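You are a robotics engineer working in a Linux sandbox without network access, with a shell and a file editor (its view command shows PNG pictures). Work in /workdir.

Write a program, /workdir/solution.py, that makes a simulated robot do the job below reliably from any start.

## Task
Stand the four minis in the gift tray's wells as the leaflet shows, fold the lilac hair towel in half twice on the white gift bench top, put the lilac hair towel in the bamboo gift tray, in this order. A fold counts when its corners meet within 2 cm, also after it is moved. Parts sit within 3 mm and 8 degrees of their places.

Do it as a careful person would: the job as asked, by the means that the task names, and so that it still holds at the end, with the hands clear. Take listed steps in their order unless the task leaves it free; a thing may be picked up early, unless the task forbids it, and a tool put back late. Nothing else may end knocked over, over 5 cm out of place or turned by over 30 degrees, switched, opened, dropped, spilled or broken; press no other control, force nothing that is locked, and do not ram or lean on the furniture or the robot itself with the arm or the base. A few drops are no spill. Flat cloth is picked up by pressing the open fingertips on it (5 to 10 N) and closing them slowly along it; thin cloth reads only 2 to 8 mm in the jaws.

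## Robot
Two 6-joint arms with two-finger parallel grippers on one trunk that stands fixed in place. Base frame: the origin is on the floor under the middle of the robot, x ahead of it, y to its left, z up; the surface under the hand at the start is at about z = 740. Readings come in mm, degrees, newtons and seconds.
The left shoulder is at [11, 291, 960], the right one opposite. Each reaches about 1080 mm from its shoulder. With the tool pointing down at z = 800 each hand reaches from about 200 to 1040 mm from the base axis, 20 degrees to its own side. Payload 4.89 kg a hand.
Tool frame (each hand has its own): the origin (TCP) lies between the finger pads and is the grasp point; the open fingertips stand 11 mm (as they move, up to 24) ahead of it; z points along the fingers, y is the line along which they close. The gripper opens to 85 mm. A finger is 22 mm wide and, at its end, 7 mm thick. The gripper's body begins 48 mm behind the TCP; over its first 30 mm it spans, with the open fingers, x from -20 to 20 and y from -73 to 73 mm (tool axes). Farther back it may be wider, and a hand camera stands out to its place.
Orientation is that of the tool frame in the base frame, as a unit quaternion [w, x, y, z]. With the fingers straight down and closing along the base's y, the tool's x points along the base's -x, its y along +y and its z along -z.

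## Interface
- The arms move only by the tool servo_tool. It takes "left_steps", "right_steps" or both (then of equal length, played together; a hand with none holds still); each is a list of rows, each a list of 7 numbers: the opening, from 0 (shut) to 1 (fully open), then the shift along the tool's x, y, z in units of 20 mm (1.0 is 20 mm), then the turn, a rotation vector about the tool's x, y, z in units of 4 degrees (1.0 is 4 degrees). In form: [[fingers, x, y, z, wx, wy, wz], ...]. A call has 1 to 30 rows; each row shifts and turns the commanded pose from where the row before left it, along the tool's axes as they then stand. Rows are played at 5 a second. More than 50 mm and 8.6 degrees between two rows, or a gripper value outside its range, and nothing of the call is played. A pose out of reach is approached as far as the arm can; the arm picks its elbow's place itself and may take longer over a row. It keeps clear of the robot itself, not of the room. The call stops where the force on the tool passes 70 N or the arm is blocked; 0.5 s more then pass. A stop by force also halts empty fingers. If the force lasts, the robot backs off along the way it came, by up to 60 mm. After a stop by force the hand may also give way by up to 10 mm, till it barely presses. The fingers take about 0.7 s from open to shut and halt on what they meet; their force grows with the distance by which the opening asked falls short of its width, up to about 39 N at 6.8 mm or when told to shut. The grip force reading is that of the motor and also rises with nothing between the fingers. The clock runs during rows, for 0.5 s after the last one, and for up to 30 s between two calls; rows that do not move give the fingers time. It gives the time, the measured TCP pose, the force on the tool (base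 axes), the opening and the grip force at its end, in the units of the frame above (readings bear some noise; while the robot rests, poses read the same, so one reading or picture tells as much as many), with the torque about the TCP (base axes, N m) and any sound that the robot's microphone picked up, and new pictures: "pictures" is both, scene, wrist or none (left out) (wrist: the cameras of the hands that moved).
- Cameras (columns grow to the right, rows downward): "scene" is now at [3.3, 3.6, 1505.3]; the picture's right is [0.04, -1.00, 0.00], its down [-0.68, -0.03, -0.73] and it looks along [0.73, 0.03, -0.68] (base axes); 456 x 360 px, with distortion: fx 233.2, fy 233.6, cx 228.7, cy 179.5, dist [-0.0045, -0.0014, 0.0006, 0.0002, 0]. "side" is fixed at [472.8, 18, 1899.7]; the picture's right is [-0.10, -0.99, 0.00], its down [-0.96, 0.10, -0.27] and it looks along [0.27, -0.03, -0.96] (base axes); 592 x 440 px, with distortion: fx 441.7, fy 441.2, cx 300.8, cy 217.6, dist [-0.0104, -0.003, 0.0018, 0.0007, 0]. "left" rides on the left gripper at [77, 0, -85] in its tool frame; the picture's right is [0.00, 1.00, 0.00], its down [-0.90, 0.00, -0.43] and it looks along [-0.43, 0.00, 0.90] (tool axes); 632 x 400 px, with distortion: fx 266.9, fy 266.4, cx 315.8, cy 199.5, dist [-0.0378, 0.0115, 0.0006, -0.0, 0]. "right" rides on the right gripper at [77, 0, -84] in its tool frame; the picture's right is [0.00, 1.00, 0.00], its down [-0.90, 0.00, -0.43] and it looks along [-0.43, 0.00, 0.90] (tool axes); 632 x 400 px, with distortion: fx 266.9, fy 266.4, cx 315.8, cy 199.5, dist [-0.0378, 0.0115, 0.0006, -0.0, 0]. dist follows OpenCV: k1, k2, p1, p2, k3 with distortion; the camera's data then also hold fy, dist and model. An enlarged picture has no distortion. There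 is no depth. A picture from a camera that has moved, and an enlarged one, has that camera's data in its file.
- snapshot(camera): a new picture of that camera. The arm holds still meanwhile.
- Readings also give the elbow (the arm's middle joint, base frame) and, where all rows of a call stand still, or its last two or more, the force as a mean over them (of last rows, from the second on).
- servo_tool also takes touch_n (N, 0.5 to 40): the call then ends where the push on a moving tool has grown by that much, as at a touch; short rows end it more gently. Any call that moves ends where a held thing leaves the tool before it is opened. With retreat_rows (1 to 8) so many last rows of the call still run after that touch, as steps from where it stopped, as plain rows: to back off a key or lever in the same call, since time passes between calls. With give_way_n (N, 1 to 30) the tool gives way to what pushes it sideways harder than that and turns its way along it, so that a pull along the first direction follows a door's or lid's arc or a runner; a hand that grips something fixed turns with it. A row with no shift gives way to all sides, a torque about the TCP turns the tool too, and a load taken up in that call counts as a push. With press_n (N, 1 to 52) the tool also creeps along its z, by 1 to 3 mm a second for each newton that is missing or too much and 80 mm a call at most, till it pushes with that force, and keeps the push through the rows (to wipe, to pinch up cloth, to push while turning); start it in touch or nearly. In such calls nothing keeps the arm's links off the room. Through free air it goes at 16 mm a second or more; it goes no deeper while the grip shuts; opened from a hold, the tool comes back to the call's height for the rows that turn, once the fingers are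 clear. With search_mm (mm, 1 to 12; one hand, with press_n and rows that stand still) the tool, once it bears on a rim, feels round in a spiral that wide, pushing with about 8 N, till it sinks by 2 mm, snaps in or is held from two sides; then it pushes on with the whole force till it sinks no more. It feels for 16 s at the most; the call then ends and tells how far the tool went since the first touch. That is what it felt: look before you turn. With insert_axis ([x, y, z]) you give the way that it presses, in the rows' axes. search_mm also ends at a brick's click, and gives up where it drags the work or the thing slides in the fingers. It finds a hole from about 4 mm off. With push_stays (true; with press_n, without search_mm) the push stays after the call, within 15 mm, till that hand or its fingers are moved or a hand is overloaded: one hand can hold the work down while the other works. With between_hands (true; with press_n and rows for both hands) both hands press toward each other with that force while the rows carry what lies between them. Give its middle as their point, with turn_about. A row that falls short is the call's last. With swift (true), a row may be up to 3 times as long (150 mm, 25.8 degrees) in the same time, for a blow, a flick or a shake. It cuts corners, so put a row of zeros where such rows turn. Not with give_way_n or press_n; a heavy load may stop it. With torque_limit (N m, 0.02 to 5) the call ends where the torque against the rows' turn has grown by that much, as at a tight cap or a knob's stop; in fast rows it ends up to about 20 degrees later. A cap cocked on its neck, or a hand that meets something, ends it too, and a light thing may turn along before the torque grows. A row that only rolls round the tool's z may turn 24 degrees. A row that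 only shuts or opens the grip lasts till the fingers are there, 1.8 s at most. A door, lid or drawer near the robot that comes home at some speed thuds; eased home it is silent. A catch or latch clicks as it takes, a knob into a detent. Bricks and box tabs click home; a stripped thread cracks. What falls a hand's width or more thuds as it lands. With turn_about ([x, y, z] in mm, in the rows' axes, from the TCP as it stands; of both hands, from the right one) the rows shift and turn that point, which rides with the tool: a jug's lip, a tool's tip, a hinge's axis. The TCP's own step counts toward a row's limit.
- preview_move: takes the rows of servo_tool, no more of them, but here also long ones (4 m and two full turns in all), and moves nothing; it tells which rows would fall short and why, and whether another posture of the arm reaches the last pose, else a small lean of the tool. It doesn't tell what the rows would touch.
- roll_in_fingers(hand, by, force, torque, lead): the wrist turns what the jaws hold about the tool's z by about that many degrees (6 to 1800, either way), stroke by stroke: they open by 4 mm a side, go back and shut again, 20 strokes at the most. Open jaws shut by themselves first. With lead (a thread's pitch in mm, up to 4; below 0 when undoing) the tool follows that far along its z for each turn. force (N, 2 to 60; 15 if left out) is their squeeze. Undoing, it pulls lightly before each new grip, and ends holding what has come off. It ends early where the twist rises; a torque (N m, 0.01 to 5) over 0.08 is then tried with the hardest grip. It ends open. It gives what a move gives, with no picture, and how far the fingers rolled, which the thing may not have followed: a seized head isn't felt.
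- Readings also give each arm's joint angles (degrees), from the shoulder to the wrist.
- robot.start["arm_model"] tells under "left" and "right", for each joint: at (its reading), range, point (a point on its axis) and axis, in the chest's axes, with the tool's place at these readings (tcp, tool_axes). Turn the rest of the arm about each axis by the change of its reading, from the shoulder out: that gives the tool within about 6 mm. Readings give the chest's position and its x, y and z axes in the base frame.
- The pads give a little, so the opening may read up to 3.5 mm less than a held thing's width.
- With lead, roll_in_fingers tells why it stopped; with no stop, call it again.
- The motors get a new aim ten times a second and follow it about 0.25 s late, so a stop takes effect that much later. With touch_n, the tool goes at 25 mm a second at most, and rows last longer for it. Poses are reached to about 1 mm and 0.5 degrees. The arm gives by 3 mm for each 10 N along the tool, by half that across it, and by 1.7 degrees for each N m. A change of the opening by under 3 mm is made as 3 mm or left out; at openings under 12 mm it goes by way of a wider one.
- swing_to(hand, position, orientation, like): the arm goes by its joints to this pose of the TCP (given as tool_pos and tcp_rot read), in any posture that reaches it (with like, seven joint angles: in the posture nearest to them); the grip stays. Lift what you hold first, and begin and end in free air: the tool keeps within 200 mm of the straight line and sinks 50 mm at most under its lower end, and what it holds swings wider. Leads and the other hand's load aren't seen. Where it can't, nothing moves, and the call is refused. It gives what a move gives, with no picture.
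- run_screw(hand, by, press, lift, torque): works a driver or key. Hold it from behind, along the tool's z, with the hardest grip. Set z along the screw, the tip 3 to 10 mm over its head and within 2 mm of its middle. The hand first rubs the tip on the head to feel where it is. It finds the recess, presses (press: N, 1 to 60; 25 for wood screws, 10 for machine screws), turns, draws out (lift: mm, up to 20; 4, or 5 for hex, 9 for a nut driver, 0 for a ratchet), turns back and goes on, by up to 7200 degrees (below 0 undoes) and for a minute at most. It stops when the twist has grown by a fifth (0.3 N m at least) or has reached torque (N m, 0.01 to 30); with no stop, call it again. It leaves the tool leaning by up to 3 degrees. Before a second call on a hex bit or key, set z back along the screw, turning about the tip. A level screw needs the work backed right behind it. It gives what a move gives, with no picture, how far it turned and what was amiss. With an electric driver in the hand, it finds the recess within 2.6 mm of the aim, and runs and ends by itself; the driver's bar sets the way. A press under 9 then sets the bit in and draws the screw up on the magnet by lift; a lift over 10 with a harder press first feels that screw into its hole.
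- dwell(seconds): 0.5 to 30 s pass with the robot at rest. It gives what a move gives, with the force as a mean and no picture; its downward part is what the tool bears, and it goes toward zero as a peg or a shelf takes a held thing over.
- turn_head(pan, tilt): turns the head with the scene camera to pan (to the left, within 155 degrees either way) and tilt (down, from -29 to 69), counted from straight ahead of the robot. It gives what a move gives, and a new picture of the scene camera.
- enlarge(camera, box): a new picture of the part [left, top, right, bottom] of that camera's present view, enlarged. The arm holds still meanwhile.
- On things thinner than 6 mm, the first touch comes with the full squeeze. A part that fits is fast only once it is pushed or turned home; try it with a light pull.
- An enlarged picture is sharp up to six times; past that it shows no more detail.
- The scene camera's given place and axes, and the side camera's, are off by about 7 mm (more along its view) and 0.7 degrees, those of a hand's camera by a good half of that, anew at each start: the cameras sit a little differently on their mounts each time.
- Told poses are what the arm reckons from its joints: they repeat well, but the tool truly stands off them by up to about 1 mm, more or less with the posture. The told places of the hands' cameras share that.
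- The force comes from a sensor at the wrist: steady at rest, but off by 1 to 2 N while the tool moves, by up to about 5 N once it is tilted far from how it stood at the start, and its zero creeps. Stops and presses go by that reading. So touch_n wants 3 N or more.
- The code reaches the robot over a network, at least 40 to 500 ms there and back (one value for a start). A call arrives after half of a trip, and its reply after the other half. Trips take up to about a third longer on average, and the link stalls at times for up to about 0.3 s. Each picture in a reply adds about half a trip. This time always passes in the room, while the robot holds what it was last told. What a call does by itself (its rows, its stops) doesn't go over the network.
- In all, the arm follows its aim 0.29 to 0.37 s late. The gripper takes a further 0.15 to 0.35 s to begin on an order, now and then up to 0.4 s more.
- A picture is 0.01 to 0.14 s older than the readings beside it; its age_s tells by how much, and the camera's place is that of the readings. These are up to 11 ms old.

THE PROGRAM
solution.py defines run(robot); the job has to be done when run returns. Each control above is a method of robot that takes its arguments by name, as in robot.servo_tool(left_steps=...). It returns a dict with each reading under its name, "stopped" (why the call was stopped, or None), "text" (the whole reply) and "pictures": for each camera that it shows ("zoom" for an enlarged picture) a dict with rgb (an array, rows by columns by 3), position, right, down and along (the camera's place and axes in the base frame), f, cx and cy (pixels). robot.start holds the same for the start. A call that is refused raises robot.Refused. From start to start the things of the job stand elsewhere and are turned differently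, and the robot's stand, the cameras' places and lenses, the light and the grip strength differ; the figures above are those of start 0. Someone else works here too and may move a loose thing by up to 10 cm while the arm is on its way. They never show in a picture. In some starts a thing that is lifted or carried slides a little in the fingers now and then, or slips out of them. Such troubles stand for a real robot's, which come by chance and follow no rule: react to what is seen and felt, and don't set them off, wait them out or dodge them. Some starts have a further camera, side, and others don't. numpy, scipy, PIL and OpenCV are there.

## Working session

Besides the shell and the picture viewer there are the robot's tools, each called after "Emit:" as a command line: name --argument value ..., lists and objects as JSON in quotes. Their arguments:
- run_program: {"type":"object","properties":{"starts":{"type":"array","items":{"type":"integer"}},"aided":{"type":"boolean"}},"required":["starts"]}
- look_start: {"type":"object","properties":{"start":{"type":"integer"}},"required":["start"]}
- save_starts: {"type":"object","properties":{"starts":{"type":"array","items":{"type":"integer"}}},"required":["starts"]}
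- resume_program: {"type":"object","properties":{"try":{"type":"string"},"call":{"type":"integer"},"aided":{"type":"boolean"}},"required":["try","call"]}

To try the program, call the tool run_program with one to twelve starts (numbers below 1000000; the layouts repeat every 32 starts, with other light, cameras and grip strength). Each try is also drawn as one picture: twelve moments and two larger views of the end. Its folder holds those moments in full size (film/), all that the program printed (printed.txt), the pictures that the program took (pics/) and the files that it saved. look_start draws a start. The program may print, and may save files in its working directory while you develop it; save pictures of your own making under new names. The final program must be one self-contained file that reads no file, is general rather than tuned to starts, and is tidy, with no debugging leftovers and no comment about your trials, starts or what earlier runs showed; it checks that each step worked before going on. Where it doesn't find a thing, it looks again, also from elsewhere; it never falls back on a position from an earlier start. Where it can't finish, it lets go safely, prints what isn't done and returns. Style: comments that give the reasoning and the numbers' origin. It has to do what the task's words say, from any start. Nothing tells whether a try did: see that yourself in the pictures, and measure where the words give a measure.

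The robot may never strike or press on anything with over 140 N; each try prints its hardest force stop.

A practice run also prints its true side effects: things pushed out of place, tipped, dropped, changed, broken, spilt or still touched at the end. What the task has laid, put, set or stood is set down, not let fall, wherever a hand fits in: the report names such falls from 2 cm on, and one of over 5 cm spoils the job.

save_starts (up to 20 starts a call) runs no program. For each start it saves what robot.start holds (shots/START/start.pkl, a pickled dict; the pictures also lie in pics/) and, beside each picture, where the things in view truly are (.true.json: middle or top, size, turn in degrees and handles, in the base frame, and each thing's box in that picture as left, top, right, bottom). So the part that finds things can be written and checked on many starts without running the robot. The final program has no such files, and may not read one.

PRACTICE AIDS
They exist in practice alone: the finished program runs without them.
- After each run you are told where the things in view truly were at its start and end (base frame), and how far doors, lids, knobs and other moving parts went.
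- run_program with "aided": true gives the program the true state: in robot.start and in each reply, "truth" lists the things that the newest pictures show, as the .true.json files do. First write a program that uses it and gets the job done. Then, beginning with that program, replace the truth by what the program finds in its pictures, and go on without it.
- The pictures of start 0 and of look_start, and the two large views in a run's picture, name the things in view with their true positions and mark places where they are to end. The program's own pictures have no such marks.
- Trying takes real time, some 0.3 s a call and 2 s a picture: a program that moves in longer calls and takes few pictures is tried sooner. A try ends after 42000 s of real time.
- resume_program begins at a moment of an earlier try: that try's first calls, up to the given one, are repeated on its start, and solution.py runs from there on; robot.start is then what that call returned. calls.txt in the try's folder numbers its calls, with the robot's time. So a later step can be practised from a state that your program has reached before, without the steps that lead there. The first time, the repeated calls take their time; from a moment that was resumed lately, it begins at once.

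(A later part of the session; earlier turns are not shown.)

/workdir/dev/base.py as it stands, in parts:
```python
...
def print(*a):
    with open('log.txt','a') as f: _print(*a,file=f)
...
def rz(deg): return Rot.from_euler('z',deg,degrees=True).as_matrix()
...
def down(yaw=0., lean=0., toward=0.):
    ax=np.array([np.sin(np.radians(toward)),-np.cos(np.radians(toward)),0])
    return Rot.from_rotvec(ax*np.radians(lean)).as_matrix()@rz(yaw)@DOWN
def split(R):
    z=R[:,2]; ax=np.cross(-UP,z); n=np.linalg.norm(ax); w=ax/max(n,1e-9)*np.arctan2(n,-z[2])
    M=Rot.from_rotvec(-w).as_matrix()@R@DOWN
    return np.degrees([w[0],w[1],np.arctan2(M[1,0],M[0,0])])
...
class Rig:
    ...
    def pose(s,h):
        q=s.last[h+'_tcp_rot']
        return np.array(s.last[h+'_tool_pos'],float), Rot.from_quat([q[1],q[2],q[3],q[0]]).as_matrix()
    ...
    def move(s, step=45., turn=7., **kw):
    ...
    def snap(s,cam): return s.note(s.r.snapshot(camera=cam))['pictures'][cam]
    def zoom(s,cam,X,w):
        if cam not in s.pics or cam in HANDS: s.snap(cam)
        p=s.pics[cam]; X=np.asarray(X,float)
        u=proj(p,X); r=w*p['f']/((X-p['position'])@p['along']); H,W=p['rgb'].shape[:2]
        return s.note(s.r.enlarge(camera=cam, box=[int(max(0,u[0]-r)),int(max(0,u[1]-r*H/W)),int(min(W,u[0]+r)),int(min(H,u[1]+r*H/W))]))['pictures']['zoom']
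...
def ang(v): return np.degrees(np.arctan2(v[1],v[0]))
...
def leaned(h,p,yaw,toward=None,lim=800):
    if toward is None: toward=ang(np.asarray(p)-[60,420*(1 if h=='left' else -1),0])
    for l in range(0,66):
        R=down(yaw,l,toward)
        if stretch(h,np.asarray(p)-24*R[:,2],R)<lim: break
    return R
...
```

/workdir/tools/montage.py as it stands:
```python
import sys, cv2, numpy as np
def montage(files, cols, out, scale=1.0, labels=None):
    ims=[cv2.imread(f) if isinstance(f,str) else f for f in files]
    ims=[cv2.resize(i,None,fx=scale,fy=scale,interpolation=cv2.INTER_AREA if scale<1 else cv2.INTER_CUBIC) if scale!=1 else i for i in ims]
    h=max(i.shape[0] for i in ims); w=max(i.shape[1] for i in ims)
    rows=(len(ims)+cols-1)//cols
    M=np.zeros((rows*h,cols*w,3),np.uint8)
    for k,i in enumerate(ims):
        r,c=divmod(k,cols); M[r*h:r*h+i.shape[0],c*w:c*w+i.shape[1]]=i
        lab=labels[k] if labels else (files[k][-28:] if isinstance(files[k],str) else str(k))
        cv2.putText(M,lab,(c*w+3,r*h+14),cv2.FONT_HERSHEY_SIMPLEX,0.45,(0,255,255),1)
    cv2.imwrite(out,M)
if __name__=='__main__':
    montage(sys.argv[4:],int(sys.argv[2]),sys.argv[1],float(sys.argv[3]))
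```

Emit:
run_program --starts '[0,2,14,16,3,5]' --aided true

```text
start 0: the program ran to its end; ended at 130 s after 51 calls; force stops 0; side effects: none; picture: runs/011_start0/film.png
truly, at the start (base frame, mm): bamboo gift tray middle [812.0, -181.0, 756.0], turned -92.0 degrees; green mini shampoo bottle middle [849.0, -475.0, 784.0], turned -121.0 degrees; orange mini conditioner bottle middle [667.0, -407.0, 784.0], turned -168.0 degrees; brown mini hair oil bottle middle [861.0, -395.0, 774.0], turned 31.0 degrees; pink mini hair mask jar middle [740.0, -463.0, 763.0], turned -19.0 degrees; lilac hair towel middle [841.0, 268.0, 743.0], its own corners [[627.0, 117.0, 743.0], [899.0, 12.0, 743.0], [1058.0, 420.0, 743.0], [779.0, 526.0, 745.0]], 99% lying open; white gift bench top top [910.0, 50.0, 740.0], turned -90.0 degrees; bamboo gift tray top [813.0, -149.0, 746.0], turned -92.0 degrees
truly, at the end (base frame, mm): bamboo gift tray middle [812.0, -181.0, 756.0], turned -92.0 degrees; green mini shampoo bottle middle [849.0, -475.0, 784.0], turned -121.0 degrees; orange mini conditioner bottle middle [667.0, -407.0, 784.0], turned -168.0 degrees; brown mini hair oil bottle middle [861.0, -395.0, 774.0], turned 31.0 degrees; pink mini hair mask jar middle [740.0, -463.0, 763.0], turned -19.0 degrees; lilac hair towel middle [807.0, -139.0, 758.0], its own corners [[691.0, -75.0, 760.0], [707.0, -69.0, 768.0], [701.0, -78.0, 749.0], [701.0, -73.0, 754.0]], 27% lying open; white gift bench top top [910.0, 50.0, 740.0], turned -90.0 degrees; bamboo gift tray top [813.0, -149.0, 746.0], turned -92.0 degrees

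start 2: the program ran to its end; ended at 145 s after 49 calls; force stops 0; side effects: none; picture: runs/011_start2/film.png
truly, at the start (base frame, mm): bamboo gift tray middle [880.0, -323.0, 756.0], turned -179.0 degrees; green mini shampoo bottle middle [825.0, -618.0, 784.0], turned 72.0 degrees; orange mini conditioner bottle middle [753.0, -571.0, 784.0], turned -126.0 degrees; brown mini hair oil bottle middle [934.0, -572.0, 774.0], turned 178.0 degrees; pink mini hair mask jar middle [859.0, -541.0, 763.0], turned 100.0 degrees; lilac hair towel middle [880.0, 70.0, 743.0], its own corners [[698.0, -118.0, 743.0], [985.0, -171.0, 743.0], [1065.0, 260.0, 743.0], [771.0, 312.0, 745.0]], 99% lying open; white gift bench top top [960.0, -100.0, 740.0], turned -90.0 degrees; bamboo gift tray top [912.0, -323.0, 746.0], turned -179.0 degrees
truly, at the end (base frame, mm): bamboo gift tray middle [880.0, -323.0, 756.0], turned -179.0 degrees; green mini shampoo bottle middle [825.0, -618.0, 784.0], turned 72.0 degrees; orange mini conditioner bottle middle [753.0, -571.0, 784.0], turned -126.0 degrees; brown mini hair oil bottle middle [934.0, -572.0, 774.0], turned 178.0 degrees; pink mini hair mask jar middle [859.0, -541.0, 763.0], turned 100.0 degrees; lilac hair towel middle [922.0, -313.0, 758.0], its own corners [[973.0, -196.0, 768.0], [982.0, -208.0, 768.0], [979.0, -201.0, 749.0], [983.0, -202.0, 757.0]], 26% lying open; white gift bench top top [960.0, -100.0, 740.0], turned -90.0 degrees; bamboo gift tray top [912.0, -323.0, 746.0], turned -179.0 degrees

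start 14: the program ran to its end; ended at 132 s after 53 calls; force stops 0; side effects: none; picture: runs/011_start14/film.png
truly, at the start (base frame, mm): bamboo gift tray middle [788.0, -114.0, 756.0], turned -89.0 degrees; green mini shampoo bottle middle [852.0, -365.0, 784.0], turned 55.0 degrees; orange mini conditioner bottle middle [786.0, -411.0, 784.0], turned -116.0 degrees; brown mini hair oil bottle middle [741.0, -324.0, 774.0], turned 116.0 degrees; pink mini hair mask jar middle [673.0, -324.0, 763.0], turned -108.0 degrees; lilac hair towel middle [842.0, 342.0, 743.0], its own corners [[661.0, 153.0, 743.0], [948.0, 101.0, 743.0], [1027.0, 532.0, 743.0], [732.0, 583.0, 745.0]], 99% lying open; white gift bench top top [910.0, 100.0, 740.0], turned -90.0 degrees; bamboo gift tray top [787.0, -82.0, 746.0], turned -89.0 degrees
truly, at the end (base frame, mm): bamboo gift tray middle [788.0, -114.0, 756.0], turned -89.0 degrees; green mini shampoo bottle middle [852.0, -365.0, 784.0], turned 55.0 degrees; orange mini conditioner bottle middle [786.0, -411.0, 784.0], turned -116.0 degrees; brown mini hair oil bottle middle [741.0, -324.0, 774.0], turned 116.0 degrees; pink mini hair mask jar middle [673.0, -324.0, 763.0], turned -108.0 degrees; lilac hair towel middle [773.0, -72.0, 758.0], its own corners [[661.0, -11.0, 759.0], [675.0, -1.0, 765.0], [662.0, -18.0, 749.0], [660.0, -16.0, 754.0]], 26% lying open; white gift bench top top [910.0, 100.0, 740.0], turned -90.0 degrees; bamboo gift tray top [787.0, -82.0, 746.0], turned -89.0 degrees

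start 16: the program ran to its end; ended at 56 s after 22 calls; force stops 0; side effects: none; picture: runs/011_start16/film.png
truly, at the start (base frame, mm): bamboo gift tray middle [809.0, -225.0, 756.0], turned 90.0 degrees; green mini shampoo bottle middle [828.0, -513.0, 784.0], turned -34.0 degrees; orange mini conditioner bottle middle [693.0, -501.0, 784.0], turned 90.0 degrees; brown mini hair oil bottle middle [957.0, -425.0, 774.0], turned 5.0 degrees; pink mini hair mask jar middle [814.0, -429.0, 763.0], turned 78.0 degrees; lilac hair towel middle [859.0, 237.0, 743.0], its own corners [[689.0, 38.0, 743.0], [978.0, 3.0, 743.0], [1033.0, 438.0, 743.0], [736.0, 472.0, 745.0]], 99% lying open; white gift bench top top [960.0, 0.0, 740.0], turned -90.0 degrees; bamboo gift tray top [809.0, -257.0, 746.0], turned 90.0 degrees
truly, at the end (base frame, mm): bamboo gift tray middle [809.0, -225.0, 756.0], turned 90.0 degrees; green mini shampoo bottle middle [828.0, -513.0, 784.0], turned -34.0 degrees; orange mini conditioner bottle middle [693.0, -501.0, 784.0], turned 90.0 degrees; brown mini hair oil bottle middle [957.0, -425.0, 774.0], turned 5.0 degrees; pink mini hair mask jar middle [814.0, -429.0, 763.0], turned 78.0 degrees; lilac hair towel middle [838.0, 148.0, 746.0], its own corners [[626.0, 74.0, 739.0], [626.0, 78.0, 726.0], [1058.0, 78.0, 743.0], [1052.0, 70.0, 750.0]], 50% lying open; white gift bench top top [960.0, 0.0, 740.0], turned -90.0 degrees; bamboo gift tray top [809.0, -257.0, 746.0], turned 90.0 degrees

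start 3: the program ran to its end; ended at 121 s after 51 calls; force stops 0; side effects: none; picture: runs/011_start3/film.png
truly, at the start (base frame, mm): bamboo gift tray middle [816.0, -276.0, 756.0], turned -86.0 degrees; green mini shampoo bottle middle [774.0, -493.0, 784.0], turned -26.0 degrees; orange mini conditioner bottle middle [872.0, -587.0, 784.0], turned -4.0 degrees; brown mini hair oil bottle middle [883.0, -478.0, 774.0], turned 36.0 degrees; pink mini hair mask jar middle [687.0, -556.0, 763.0], turned 136.0 degrees; lilac hair towel middle [873.0, 162.0, 743.0], its own corners [[760.0, -74.0, 743.0], [1049.0, -33.0, 743.0], [988.0, 401.0, 743.0], [693.0, 357.0, 745.0]], 99% lying open; white gift bench top top [910.0, -50.0, 740.0], turned -90.0 degrees; bamboo gift tray top [814.0, -245.0, 746.0], turned -86.0 degrees
truly, at the end (base frame, mm): bamboo gift tray middle [816.0, -276.0, 756.0], turned -86.0 degrees; green mini shampoo bottle middle [774.0, -493.0, 784.0], turned -26.0 degrees; orange mini conditioner bottle middle [872.0, -587.0, 784.0], turned -4.0 degrees; brown mini hair oil bottle middle [883.0, -478.0, 774.0], turned 36.0 degrees; pink mini hair mask jar middle [687.0, -556.0, 763.0], turned 136.0 degrees; lilac hair towel middle [798.0, -237.0, 759.0], its own corners [[683.0, -186.0, 772.0], [687.0, -180.0, 776.0], [691.0, -185.0, 749.0], [690.0, -176.0, 755.0]], 26% lying open; white gift bench top top [910.0, -50.0, 740.0], turned -90.0 degrees; bamboo gift tray top [814.0, -245.0, 746.0], turned -86.0 degrees

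start 5: the program ran to its end; ended at 120 s after 49 calls; force stops 0; side effects: none; picture: runs/011_start5/film.png
truly, at the start (base frame, mm): bamboo gift tray middle [779.0, -293.0, 756.0], turned -90.0 degrees; green mini shampoo bottle middle [864.0, -547.0, 784.0], turned -151.0 degrees; orange mini conditioner bottle middle [713.0, -571.0, 784.0], turned 143.0 degrees; brown mini hair oil bottle middle [818.0, -492.0, 774.0], turned 11.0 degrees; pink mini hair mask jar middle [946.0, -507.0, 763.0], turned 19.0 degrees; lilac hair towel middle [845.0, 141.0, 743.0], its own corners [[656.0, -40.0, 743.0], [941.0, -104.0, 743.0], [1038.0, 324.0, 743.0], [746.0, 387.0, 745.0]], 99% lying open; white gift bench top top [910.0, -50.0, 740.0], turned -90.0 degrees; bamboo gift tray top [780.0, -261.0, 746.0], turned -90.0 degrees
truly, at the end (base frame, mm): bamboo gift tray middle [779.0, -293.0, 756.0], turned -90.0 degrees; green mini shampoo bottle middle [864.0, -547.0, 784.0], turned -151.0 degrees; orange mini conditioner bottle middle [713.0, -571.0, 784.0], turned 143.0 degrees; brown mini hair oil bottle middle [818.0, -492.0, 774.0], turned 11.0 degrees; pink mini hair mask jar middle [946.0, -507.0, 763.0], turned 19.0 degrees; lilac hair towel middle [777.0, -252.0, 758.0], its own corners [[663.0, -195.0, 761.0], [675.0, -186.0, 768.0], [664.0, -195.0, 749.0], [667.0, -187.0, 756.0]], 26% lying open; white gift bench top top [910.0, -50.0, 740.0], turned -90.0 degrees; bamboo gift tray top [780.0, -261.0, 746.0], turned -90.0 degrees
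```

```bash
cd /workdir; for s in 0 2 14 16 3 5; do echo "== $s"; grep -E "^(var|square|pitch|bite|ERR|STOP|turn|left hand|right hand)|grasped" runs/011_start$s/log.txt | sed -E 's/F\[[^]]*\]//g' | cut -c1-170; done; ls runs/011_start0/pics | grep png | tr '\n' ' '; python tools/montage.py scratch/m.png 4 1 runs/011_start0/pics/*zoom.png
```

```text
== 0
var 24 28
square 18.24828759089462 24.0 -0.7592846876535333
square 25.709920264364882 24.0 0.2252200226505039
pitch left 37
pitch right 28
grasped t 23.5 real 106 | l [577.5, 419.8, 758.4]  w2.9 g39.0 | r [574.9, 28.5, 756.8]  w2.9 g39.3
bite 21.92233003406841 25.836845508162952
turn 0.5073947134650751
ERR1 [2. 6. 6.] [ 5. -6.  7.]
square 17.62422836565827 -0.46298694547890495
square 23.709844813622908 -0.06620574352466123
ERR1b [ 1.  0. 13.] [-6. -6.  7.]
pitch left 28
grasped t 65.7 real 374 | l [575.1, 140.0, 756.3]  w4.7 g39.0
bite 21.763985724860277 23.885416803393987
turn 0
ERR2 [[8, -3, 10], [-4, -4, 19], [0, 0, 0], [-5, -6, 5]]
square 2.5
ERR2b [[-10, 3, 9], [2, 7, 22], [0, 0, 0], [3, 6, 7]]
pitch right 28
grasped t 107.5 real 707 | r [575.3, 150.0, 761.1]  w9.4 g38.5
ERR3 [[-10, 3, 11], [6, 9, 19], [0, 0, 0], [0, 5, 5]]
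== 2
var 28 28
square 24.515301344262525 28.460498941515425 -0.5184334924036733
pitch left 28
pitch right 28
grasped t 24.6 real 108 | l [625.1, 277.2, 755.2]  w2.7 g44.6 | r [624.7, -115.2, 757.1]  w2.7 g45.1
bite 23.515990588998193 26.522552881703415
turn 0.16120023349374435
ERR1 [-1.  5.  6.] [ 5. -5.  7.]
square 20.42365965879594 -0.6617013289987983
square 27.369316876852963 0.06633459668730528
ERR1b [-2.  2. 13.] [-5. -5.  7.]
pitch left 28
grasped t 70.4 real 403 | l [624.6, 138.8, 756.3]  w4.8 g44.5
bite 25.035534241328833 27.350565618168773
turn 0
ERR2 [[11, 2, 10], [-4, -2, 19], [0, 0, 0], [-4, -5, 6]]
square 1.5
ERR2b [[-12, -2, 8], [0, 6, 26], [0, 0, 0], [1, 6, 9]]
pitch right 28
grasped t 117.1 real 763 | r [624.8, 149.7, 760.1]  w9.3 g44.7
ERR3 [[-6, 5, 19], [3, -7, 19], [0, 0, 0], [4, -1, 8]]
== 14
var 28 33
square 18.24828759089462 29.73213749463696 -1.5053197567517458
square 29.154759474226466 28.86173937932358 0.038594970600357215
pitch left 34
pitch right 33
grasped t 24.2 real 121 | l [576.0, 485.8, 757.2]  w3.1 g20.8 | r [575.5, 95.1, 758.1]  w3.1 g20.9
bite 26.610540460536754 30.50334568829491
turn 0.102461377467705
ERR1 [1. 5. 9.] [ 0. -6.  7.]
square 16.656603957914058 -8.541067232640245
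square 29.45873236479804 1.28669385153217
ERR1b [-2. -1. 14.] [ 0. -6.  0.]
pitch left 33
grasped t 67.9 real 411 | l [576.3, 137.4, 759.4]  w5.4 g20.5
bite 26.818400215274437 30.64939655031504
turn 0
ERR2 [[4, -5, 11], [-9, -7, 19], [0, 0, 0], [0, -5, 5]]
square -1.25
ERR2b [[-5, 10, 12], [-1, 18, 36], [0, 0, 0], [-2, 4, 8]]
pitch right 33
grasped t 109.4 real 762 | r [576.6, 124.8, 762.5]  w10.5 g19.6
ERR3 [[-1, 7, 10], [13, 17, 16], [0, 0, 0], [-2, 2, 5]]
== 16
var 24 38
square 21.21320343559637 25.0 -0.4999123392758946
pitch left 38
pitch right 38
grasped t 22.1 real 92 | l [627.8, 394.4, 759.6]  w3.1 g21.8 | r [627.7, 4.9, 759.7]  w3.1 g21.4
bite 19.950258538033268 24.411550879239105
turn 0.3066084742791446
ERR1 [4. 6. 6.] [ 7. -6.  7.]
square 16.962429422585615 -0.4653092843268619
square 23.709844813622908 -0.0
STOP SHORT [array([800., 400., 930.]), array([ 520., -330.,  960.])] t: 56.0
== 3
var 32 28
square 28.178005607210707 32.75667870831842 -0.6030550734182327
square 32.01562118716424 32.2490309931942 -0.030743437928805406
pitch left 34
pitch right 28
grasped t 22.8 real 103 | l [576.3, 357.9, 757.7]  w3.2 g31.6 | r [574.6, -34.3, 755.8]  w2.9 g31.5
bite 28.30831283021439 33.06570487049095
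turn 0.669202429398581
ERR1 [-1.  6. 10.] [ 7. -7.  7.]
square 23.029964086141717 -0.06646377118464862
square 30.299817260840882 0.13346308006911184
ERR1b [-7.  0. 17.] [-6. -6.  7.]
pitch left 28
grasped t 61.0 real 352 | l [575.2, 141.8, 756.2]  w6.7 g21.5
bite 28.90148491303364 23.629553520368226
turn 0
ERR2 [[11, 3, 9], [7, -1, 21], [0, 0, 0], [-6, -7, 6]]
square 3.0
ERR2b [[-13, -2, 8], [-14, 2, 24], [0, 0, 0], [0, 8, 11]]
pitch right 28
grasped t 100.4 real 677 | r [575.2, 152.4, 760.3]  w9.6 g30.6
ERR3 [[-8, -1, 23], [-4, 5, 27], [0, 0, 0], [-1, 9, 6]]
== 5
var 20 28
square 17.262676501632086 21.0 -0.49111839171023064
pitch left 32
pitch right 28
grasped t 20.4 real 84 | l [575.7, 337.9, 757.4]  w3.2 g24.0 | r [574.9, -54.1, 755.6]  w3.2 g23.9
bite 16.23338577544746 18.238074524488233
turn 0.420513579369711
ERR1 [-2.  3.  7.] [ 8. -9.  7.]
square 13.280109889280538 -0.0
square 19.77032961426903 0.06673621451295998
ERR1b [ 0.  2. 12.] [-8. -9.  7.]
pitch left 28
grasped t 59.5 real 326 | l [574.8, 139.6, 756.7]  w5.6 g15.6
bite 17.9327496760734 23.070451236130673
turn 0
ERR2 [[5, 1, 12], [-3, -4, 19], [0, 0, 0], [-8, -8, 6]]
square 2.75
ERR2b [[-3, 0, 13], [5, 6, 22], [0, 0, 0], [7, 9, 9]]
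pitch right 28
grasped t 99.0 real 609 | r [575.5, 161.4, 761.5]  w10.4 g22.1
ERR3 [[-1, 0, 12], [11, 9, 19], [0, 0, 0], [3, 8, 7]]
000_left.png 000_right.png 000_scene.png 000_side.png 005_scene.png 007_scene.png 009_zoom.png 010_left.png 010_right.png 012_left.png 012_right.png 015_scene.png 016_left.png 016_right.png 020_zoom.png 027_scene.png 029_scene.png 031_zoom.png 032_left.png 034_left.png 037_scene.png 038_left.png 042_zoom.png 049_scene.png 051_zoom.png 052_right.png 054_right.png 057_zoom.png 059_zoom.png 060_right.png 066_zoom.png 
```

View /workdir/scratch/m.png

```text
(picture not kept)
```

```bash
cd /workdir && ls shots/0 shots/0/pics && python -c "
import json
print(json.dumps(json.load(open('shots/0/pics/000_scene.true.json')))[:2500])
print(open('shots/0/pics/000_right.json').read())
import pickle
s=pickle.load(open('shots/0/start.pkl','rb')); print(s.keys()); print({k:v for k,v in s['pictures']['right'].items() if k!='rgb'}); print(s['arm_model']['right'])
for i in range(20):
    s=pickle.load(open(f'shots/{i}/start.pkl','rb')); print(i,s['left_tool_pos'],s['right_tool_pos'],s['head pan, tilt'],{k:(p['rgb'].shape[:2],round(p['f'])) for k,p in s['pictures'].items()})
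"
```

```text
shots/0:
pics
start.pkl

shots/0/pics:
000_left.json
000_left.png
000_left.true.json
000_right.json
000_right.png
000_right.true.json
000_scene.json
000_scene.png
000_scene.true.json
000_side.json
000_side.png
000_side.true.json
{"time_s": 0.0, "things": [{"name": "bamboo gift tray", "centre": [812.0, -181.0, 756.0], "size": [270.0, 270.0, 32.0], "yaw": -92.0, "tilt": 0, "foot_top_z": [740.0, 772.0], "box": [243, 159, 307, 206]}, {"name": "green mini shampoo bottle", "centre": [849.0, -475.0, 784.0], "size": [34.0, 34.0, 89.0], "yaw": -121.0, "tilt": 0, "foot_top_z": [740.0, 829.0], "box": [328, 165, 340, 181]}, {"name": "orange mini conditioner bottle", "centre": [667.0, -407.0, 784.0], "size": [34.0, 34.0, 89.0], "yaw": -168.0, "tilt": 0, "foot_top_z": [740.0, 829.0], "box": [323, 191, 337, 210]}, {"name": "brown mini hair oil bottle", "centre": [861.0, -395.0, 774.0], "size": [26.0, 26.0, 69.0], "yaw": 31.0, "tilt": 0, "foot_top_z": [740.0, 809.0], "box": [312, 166, 321, 179]}, {"name": "pink mini hair mask jar", "centre": [740.0, -463.0, 763.0], "size": [48.0, 48.0, 46.0], "yaw": -19.0, "tilt": 0, "foot_top_z": [740.0, 786.0], "box": [331, 184, 344, 199]}, {"name": "lilac hair towel", "centre": [841.0, 268.0, 743.0], "corners": [[899.0, 12.0, 743.0], [1058.0, 420.0, 743.0], [779.0, 526.0, 745.0], [627.0, 117.0, 743.0]], "top_z": 752.0, "own_corners": [[627.0, 117.0, 743.0], [899.0, 12.0, 743.0], [1058.0, 420.0, 743.0], [779.0, 526.0, 745.0]], "lies_open": 0.99, "box": [125, 148, 233, 209]}, {"name": "white gift bench top", "top": [910.0, 50.0, 740.0], "size": [1280.0, 600.0], "yaw": -90.0}, {"name": "bamboo gift tray", "top": [813.0, -149.0, 746.0], "size": [193.0, 256.0], "yaw": -92.0}]}
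{"position": [527.7, -365.5, 1077.7], "right": [-0.0019, 1.0, -0.0013], "down": [0.9026, 0.0023, 0.4305], "along": [0.4305, -0.0002, -0.9026], "f": 266.9, "cx": 315.8, "cy": 199.5, "fy": 266.4, "dist": [-0.0378, 0.0115, 0.0006, -0.0, 0], "model": "radial", "age_s": 0.017}
dict_keys(['stopped', 'text', 't', 'left_tool_pos', 'left_tcp_rot', 'left_contact_force', 'left_ft_torque', 'left_width', 'left_finger_force', 'left_joint angles', 'left_elbow', 'right_tool_pos', 'right_tcp_rot', 'right_contact_force', 'right_ft_torque', 'right_width', 'right_finger_force', 'right_joint angles', 'right_elbow', 'chest position', 'chest axes', 'head pan, tilt', 'pictures', 'arm_model'])
{'position': array([ 527.7, -365.5, 1077.7]), 'right': array([-0.0019,  1.    , -0.0013]), 'down': array([0.9026, 0.0023, 0.4305]), 'along': array([ 4.305e-01, -2.000e-04, -9.026e-01]), 'f': 266.9, 'cx': 315.8, 'cy': 199.5, 'fy': 266.4, 'dist': array([-0.0378,  0.0115,  0.0006, -0.    ,  0.    ]), 'model': 'radial', 'age_s': 0.017}
{'at': [-8.46, 8.98, 0.0, 102.73, 111.74, 90.01, -8.53], 'range': [[-170.0, 170.0], [-95.0, 112.0], [0.0, 0.0], [2.0, 164.0], [-66.0, 273.0], [-170.0, 170.0], [-175.0, 175.0]], 'point': [[60.0, -420.0, 0.0], [80.3, -283.5, 0.0], [80.3, -283.5, 0.0], [126.7, -422.8, 419.8], [486.9, -476.4, 274.7], [505.6, -350.8, 274.7], [604.5, -365.5, 174.8]], 'axis': [[0.0, 0.0, 1.0], [0.1471, 0.9891, 0.0], [0.0, 0.0, 0.0], [0.1471, 0.9891, 0.0], [-0.1471, -0.9891, 0.0], [-0.9891, 0.1471, -0.0005], [0.0005, -0.0003, -1.0]], 'slides': [False, False, False, False, False, False, False], 'tcp': [604.6, -365.6, 32.7], 'tool_axes': [[-1.0, -0.0012, -0.0004], [-0.0012, 1.0, -0.0003], [0.0005, -0.0003, -1.0]]}
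0 [552.8, 91.2, 1029.5] [604.6, -365.3, 992.5] [2.3, 43.2] {'scene': ((360, 456), 233), 'right': ((400, 632), 267), 'left': ((400, 632), 267), 'side': ((440, 592), 442)}
1 [531.0, 178.8, 1006.0] [545.1, -330.4, 1081.6] [5.8, 44.6] {'scene': ((360, 456), 217), 'right': ((400, 632), 267), 'left': ((400, 632), 267), 'side': ((440, 592), 506)}
2 [560.5, -6.0, 1009.6] [320.4, -716.9, 1059.0] [-4.2, 38.2] {'scene': ((360, 456), 226), 'right': ((400, 632), 267), 'left': ((400, 632), 267), 'side': ((440, 592), 441)}
3 [603.3, 63.1, 1002.0] [495.6, -467.9, 1085.3] [-3.1, 45.2] {'scene': ((360, 456), 214), 'right': ((400, 632), 267), 'left': ((400, 632), 267), 'side': ((440, 592), 445)}
4 [602.9, 170.2, 1043.7] [568.1, -432.3, 1068.8] [5.4, 43.8] {'scene': ((360, 456), 232), 'right': ((400, 632), 267), 'left': ((400, 632), 267), 'side': ((440, 592), 555)}
5 [555.1, 77.4, 1007.5] [508.8, -405.2, 1059.2] [-3.8, 46.0] {'scene': ((360, 456), 195), 'right': ((400, 632), 267), 'left': ((400, 632), 267), 'side': ((440, 592), 451)}
6 [610.9, 206.8, 1017.4] [614.0, -478.5, 1062.1] [4.3, 33.0] {'scene': ((360, 456), 196), 'right': ((400, 632), 267), 'left': ((400, 632), 267), 'side': ((440, 592), 392)}
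7 [665.5, 178.0, 1027.2] [513.5, -411.6, 993.5] [7.1, 36.6] {'scene': ((360, 456), 176), 'right': ((400, 632), 267), 'left': ((400, 632), 267), 'side': ((440, 592), 450)}
8 [615.6, 129.8, 1053.6] [505.6, -360.1, 1049.5] [5.7, 43.1] {'scene': ((360, 456), 208), 'right': ((400, 632), 267), 'left': ((400, 632), 267), 'side': ((440, 592), 382)}
9 [549.8, 108.7, 1073.5] [641.4, -448.9, 998.7] [-0.4, 43.1] {'scene': ((360, 456), 208), 'right': ((400, 632), 267), 'left': ((400, 632), 267), 'side': ((440, 592), 462)}
10 [650.4, 250.1, 1060.0] [594.6, -291.4, 989.2] [5.5, 42.9] {'scene': ((360, 456), 190), 'right': ((400, 632), 267), 'left': ((400, 632), 267), 'side': ((440, 592), 429)}
11 [548.1, 116.1, 995.7] [580.5, -524.4, 1085.2] [0.4, 43.8] {'scene': ((360, 456), 176), 'right': ((400, 632), 267), 'left': ((400, 632), 267), 'side': ((440, 592), 384)}
12 [546.4, 124.9, 1017.4] [605.6, -334.6, 1057.2] [6.3, 45.3] {'scene': ((360, 456), 189), 'right': ((400, 632), 267), 'left': ((400, 632), 267), 'side': ((440, 592), 381)}
13 [607.2, 147.0, 1079.8] [658.8, -452.2, 1036.5] [6.0, 44.5] {'scene': ((360, 456), 184), 'right': ((400, 632), 267), 'left': ((400, 632), 267), 'side': ((440, 592), 452)}
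14 [538.4, 158.2, 1028.7] [660.6, -462.6, 1014.7] [5.0, 44.8] {'scene': ((360, 456), 200), 'right': ((400, 632), 267), 'left': ((400, 632), 267), 'side': ((440, 592), 436)}
15 [552.2, 95.3, 1048.9] [628.0, -342.0, 1080.5] [2.4, 43.8] {'scene': ((360, 456), 203), 'right': ((400, 632), 267), 'left': ((400, 632), 267), 'side': ((440, 592), 409)}
16 [552.7, 93.6, 1079.0] [577.2, -431.3, 1017.0] [1.9, 43.0] {'scene': ((360, 456), 183), 'right': ((400, 632), 267), 'left': ((400, 632), 267), 'side': ((440, 592), 479)}
17 [613.5, 162.5, 1058.5] [663.6, -355.3, 1077.3] [6.1, 43.6] {'scene': ((360, 456), 198), 'right': ((400, 632), 267), 'left': ((400, 632), 267), 'side': ((440, 592), 432)}
18 [646.8, 78.8, 985.5] [600.5, -371.3, 1003.0] [1.4, 45.3] {'scene': ((360, 456), 176), 'right': ((400, 632), 267), 'left': ((400, 632), 267), 'side': ((440, 592), 389)}
19 [554.9, 82.5, 1053.2] [561.9, -401.8, 1054.6] [-1.9, 43.3] {'scene': ((360, 456), 196), 'right': ((400, 632), 267), 'left': ((400, 632), 267), 'side': ((440, 592), 404)}
```

```bash
cd /workdir && python tools/montage.py scratch/m.png 4 1 shots/{0,1,2,4,6,7,9,11,13,16,18,19}/pics/000_scene.png
```

```text
(no output)
```

View /workdir/scratch/m.png

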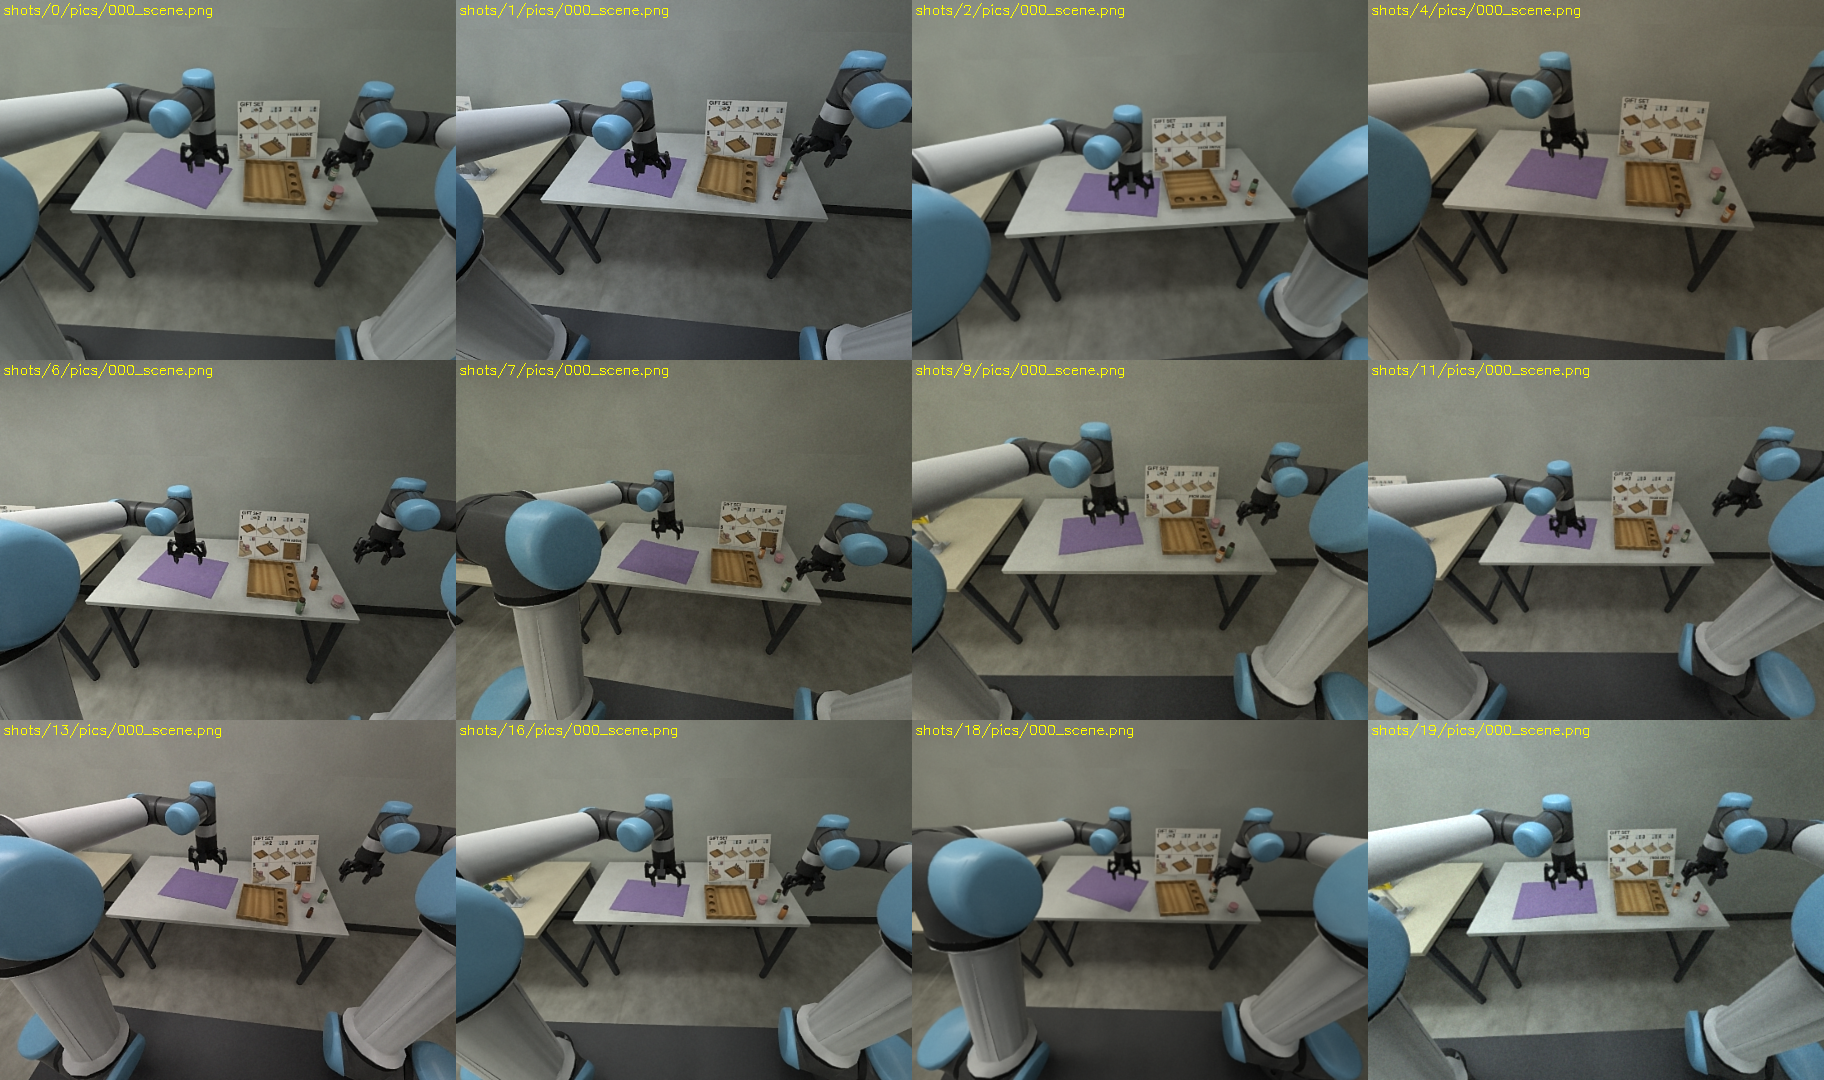

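```bash
cd /workdir && python - <<'EOF'
import cv2,numpy as np,glob
rows=[]
for s in (0,14,2):
    r=[]
    fs=sorted(glob.glob(f'runs/011_start{s}/pics/*scene.png'))[1:]
    fs=[fs[0]]+fs[-4:] if s==14 else [fs[0]]+fs[-4:]
    for f in fs:
        im=cv2.imread(f)[100:240,110:310] if s!=2 else cv2.imread(f)[120:260,100:300]
        im=cv2.resize(im,None,fx=1.9,fy=1.9,interpolation=cv2.INTER_CUBIC); cv2.putText(im,f[9:-4],(2,12),0,.4,(0,255,255)); r.append(im)
    rows.append(np.hstack(r))
cv2.imwrite('scratch/m.png',np.vstack(rows))
EOF
python tools/montage.py scratch/m2.png 3 0.9 runs/011_start0/pics/{010_right,012_left,012_right,016_left,016_right,034_left,038_left,054_right,060_right}.png
```

```text
(no output)
```

View /workdir/scratch/m.png

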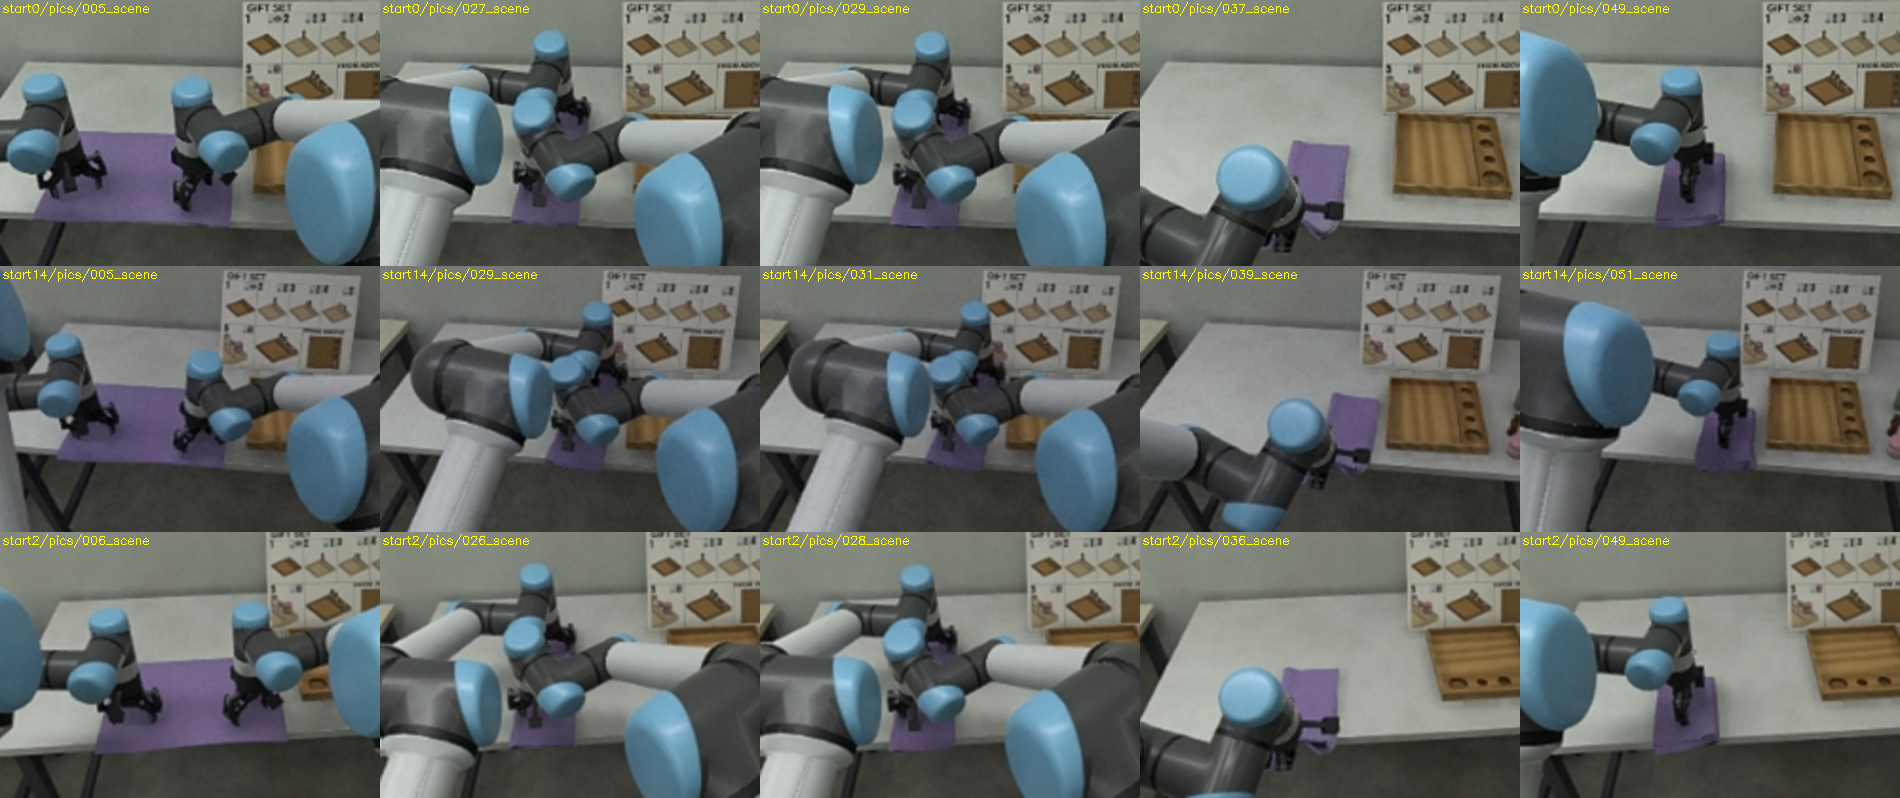

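View /workdir/scratch/m2.png

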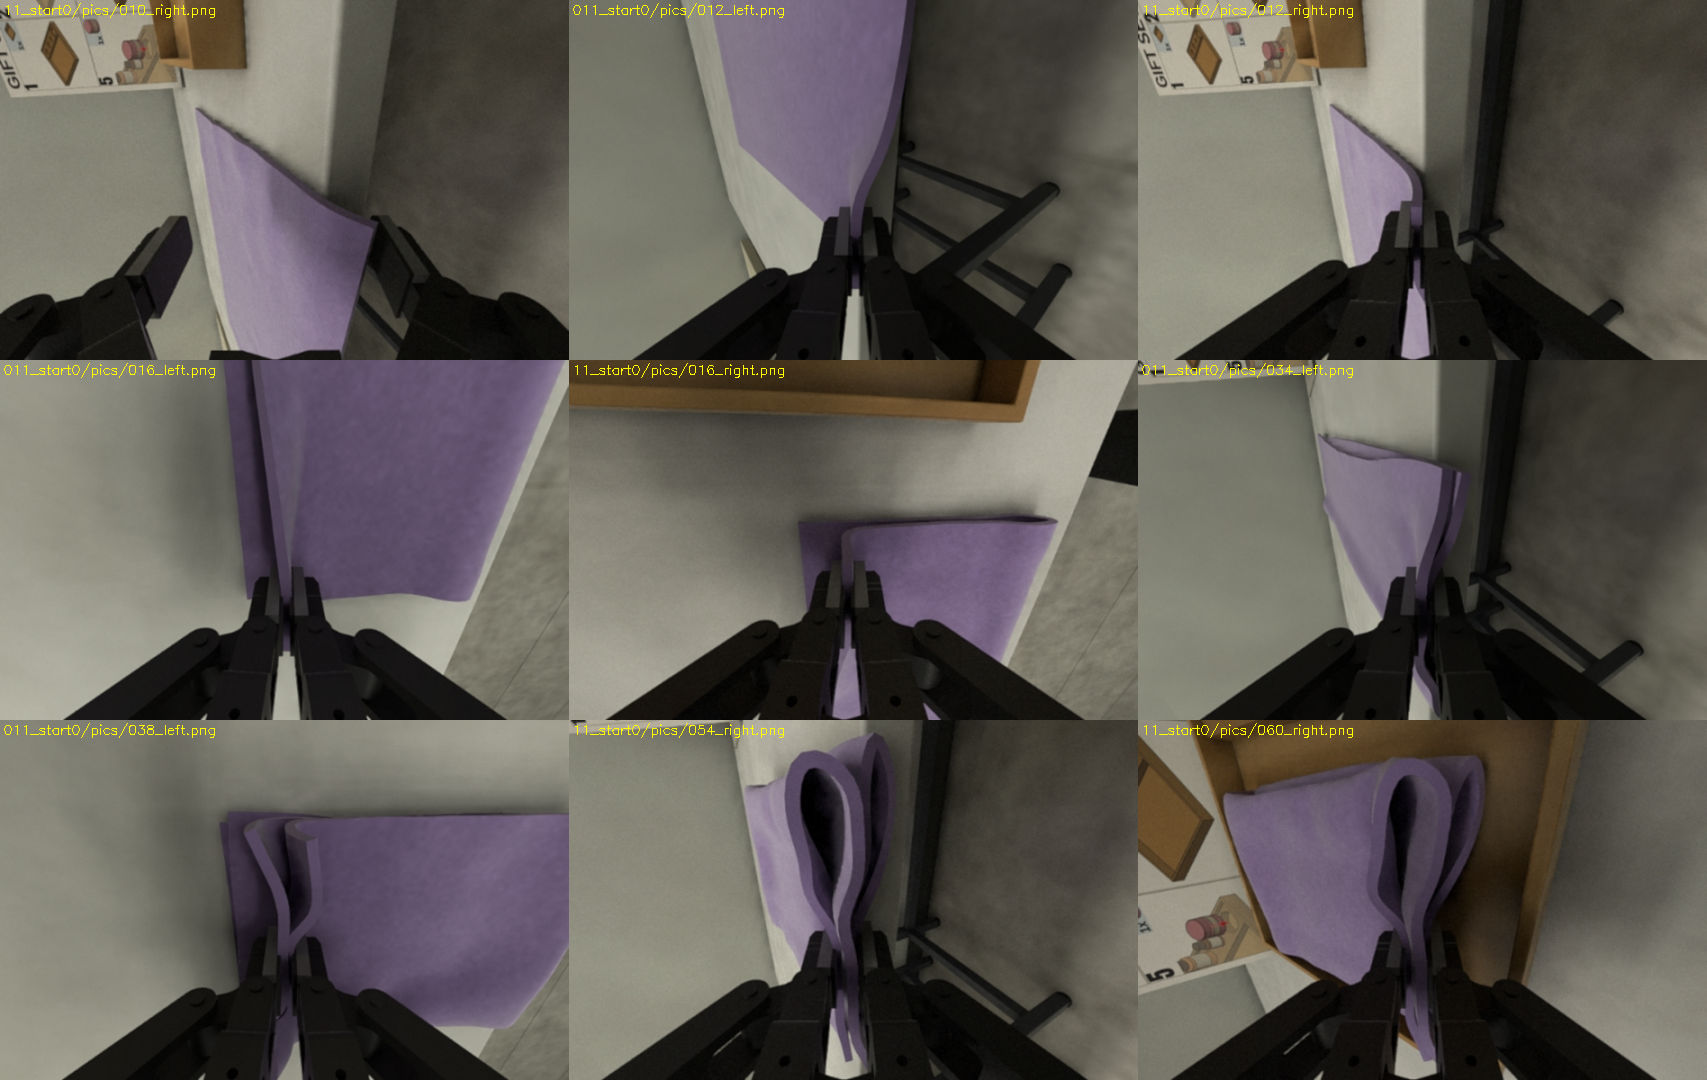

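```bash
cd /workdir && cat runs/011_start0/pics/009_zoom.json; echo; cat runs/011_start0/pics/007_scene.json; cat > dev/c1.py <<'EOF'
def run(robot):
    g=Rig(robot); D=[]
    def keep(tag,p): D.append((tag,dict(p),g.pose('right'),g.pose('left')))
    try:
        g.move(left=([480,560,980],down(0)),right=([440,-620,1000],down(0)))
        keep('scene',g.snap('scene'))
        tr=g.truth['bamboo gift tray']; c=np.array(tr['centre']); E=g.truth['white gift bench top_top']['top'][0]-310
        keep('leaflet',g.zoom('scene',[E+485,c[1]-35,873],220)['pictures']['zoom'])
        keep('ztray',g.zoom('scene',c-[0,130,0],340)['pictures']['zoom'])
        keep('ztowel',g.zoom('scene',g.truth['lilac hair towel']['centre'],340)['pictures']['zoom'])
        for yaw in (-120,0,120):
            g.move(right=([c[0],c[1],910],down(yaw)),turn=8,pictures='wrist'); keep('cal',g.pics['right'])
        w=c+rz(tr['yaw'])@[97,0,0]
        yaw=(tr['yaw']+90)%180-90
        g.move(right=([w[0],w[1],860],down(yaw)),turn=8,pictures='wrist'); keep('wells',g.pics['right'])
        for k,t in list(g.truth.items()):
            if 'mini' in k:
                p=np.array([*t['centre'][:2],890]); hd=ang(p-[60,-420,0]); R=leaned('right',p,hd)
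                g.move(right=(p,R),turn=8,pictures='wrist'); keep(k.split()[0],g.pics['right'])
    except StopIteration: pass
    pickle.dump((D,g.truth),open('data.pkl','wb'))
EOF
cat dev/base.py dev/c1.py > solution.py; python -c "import solution"
```

```text
{"position": [3.3, 3.6, 1505.3], "right": [0.0403, -0.9992, 0.0], "down": [-0.6839, -0.0276, -0.729], "along": [0.7284, 0.0294, -0.6845], "f": 711.0, "cx": 362.9, "cy": 135.7, "age_s": 0.019}
{"position": [3.1, 3.5, 1505.3], "right": [0.0403, -0.9992, -0.0001], "down": [-0.6838, -0.0276, -0.7291], "along": [0.7285, 0.0295, -0.6844], "f": 233.2, "cx": 228.7, "cy": 179.5, "fy": 233.6, "dist": [-0.0045, -0.0014, 0.0006, 0.0002, 0], "model": "radial", "age_s": 0.041}
```

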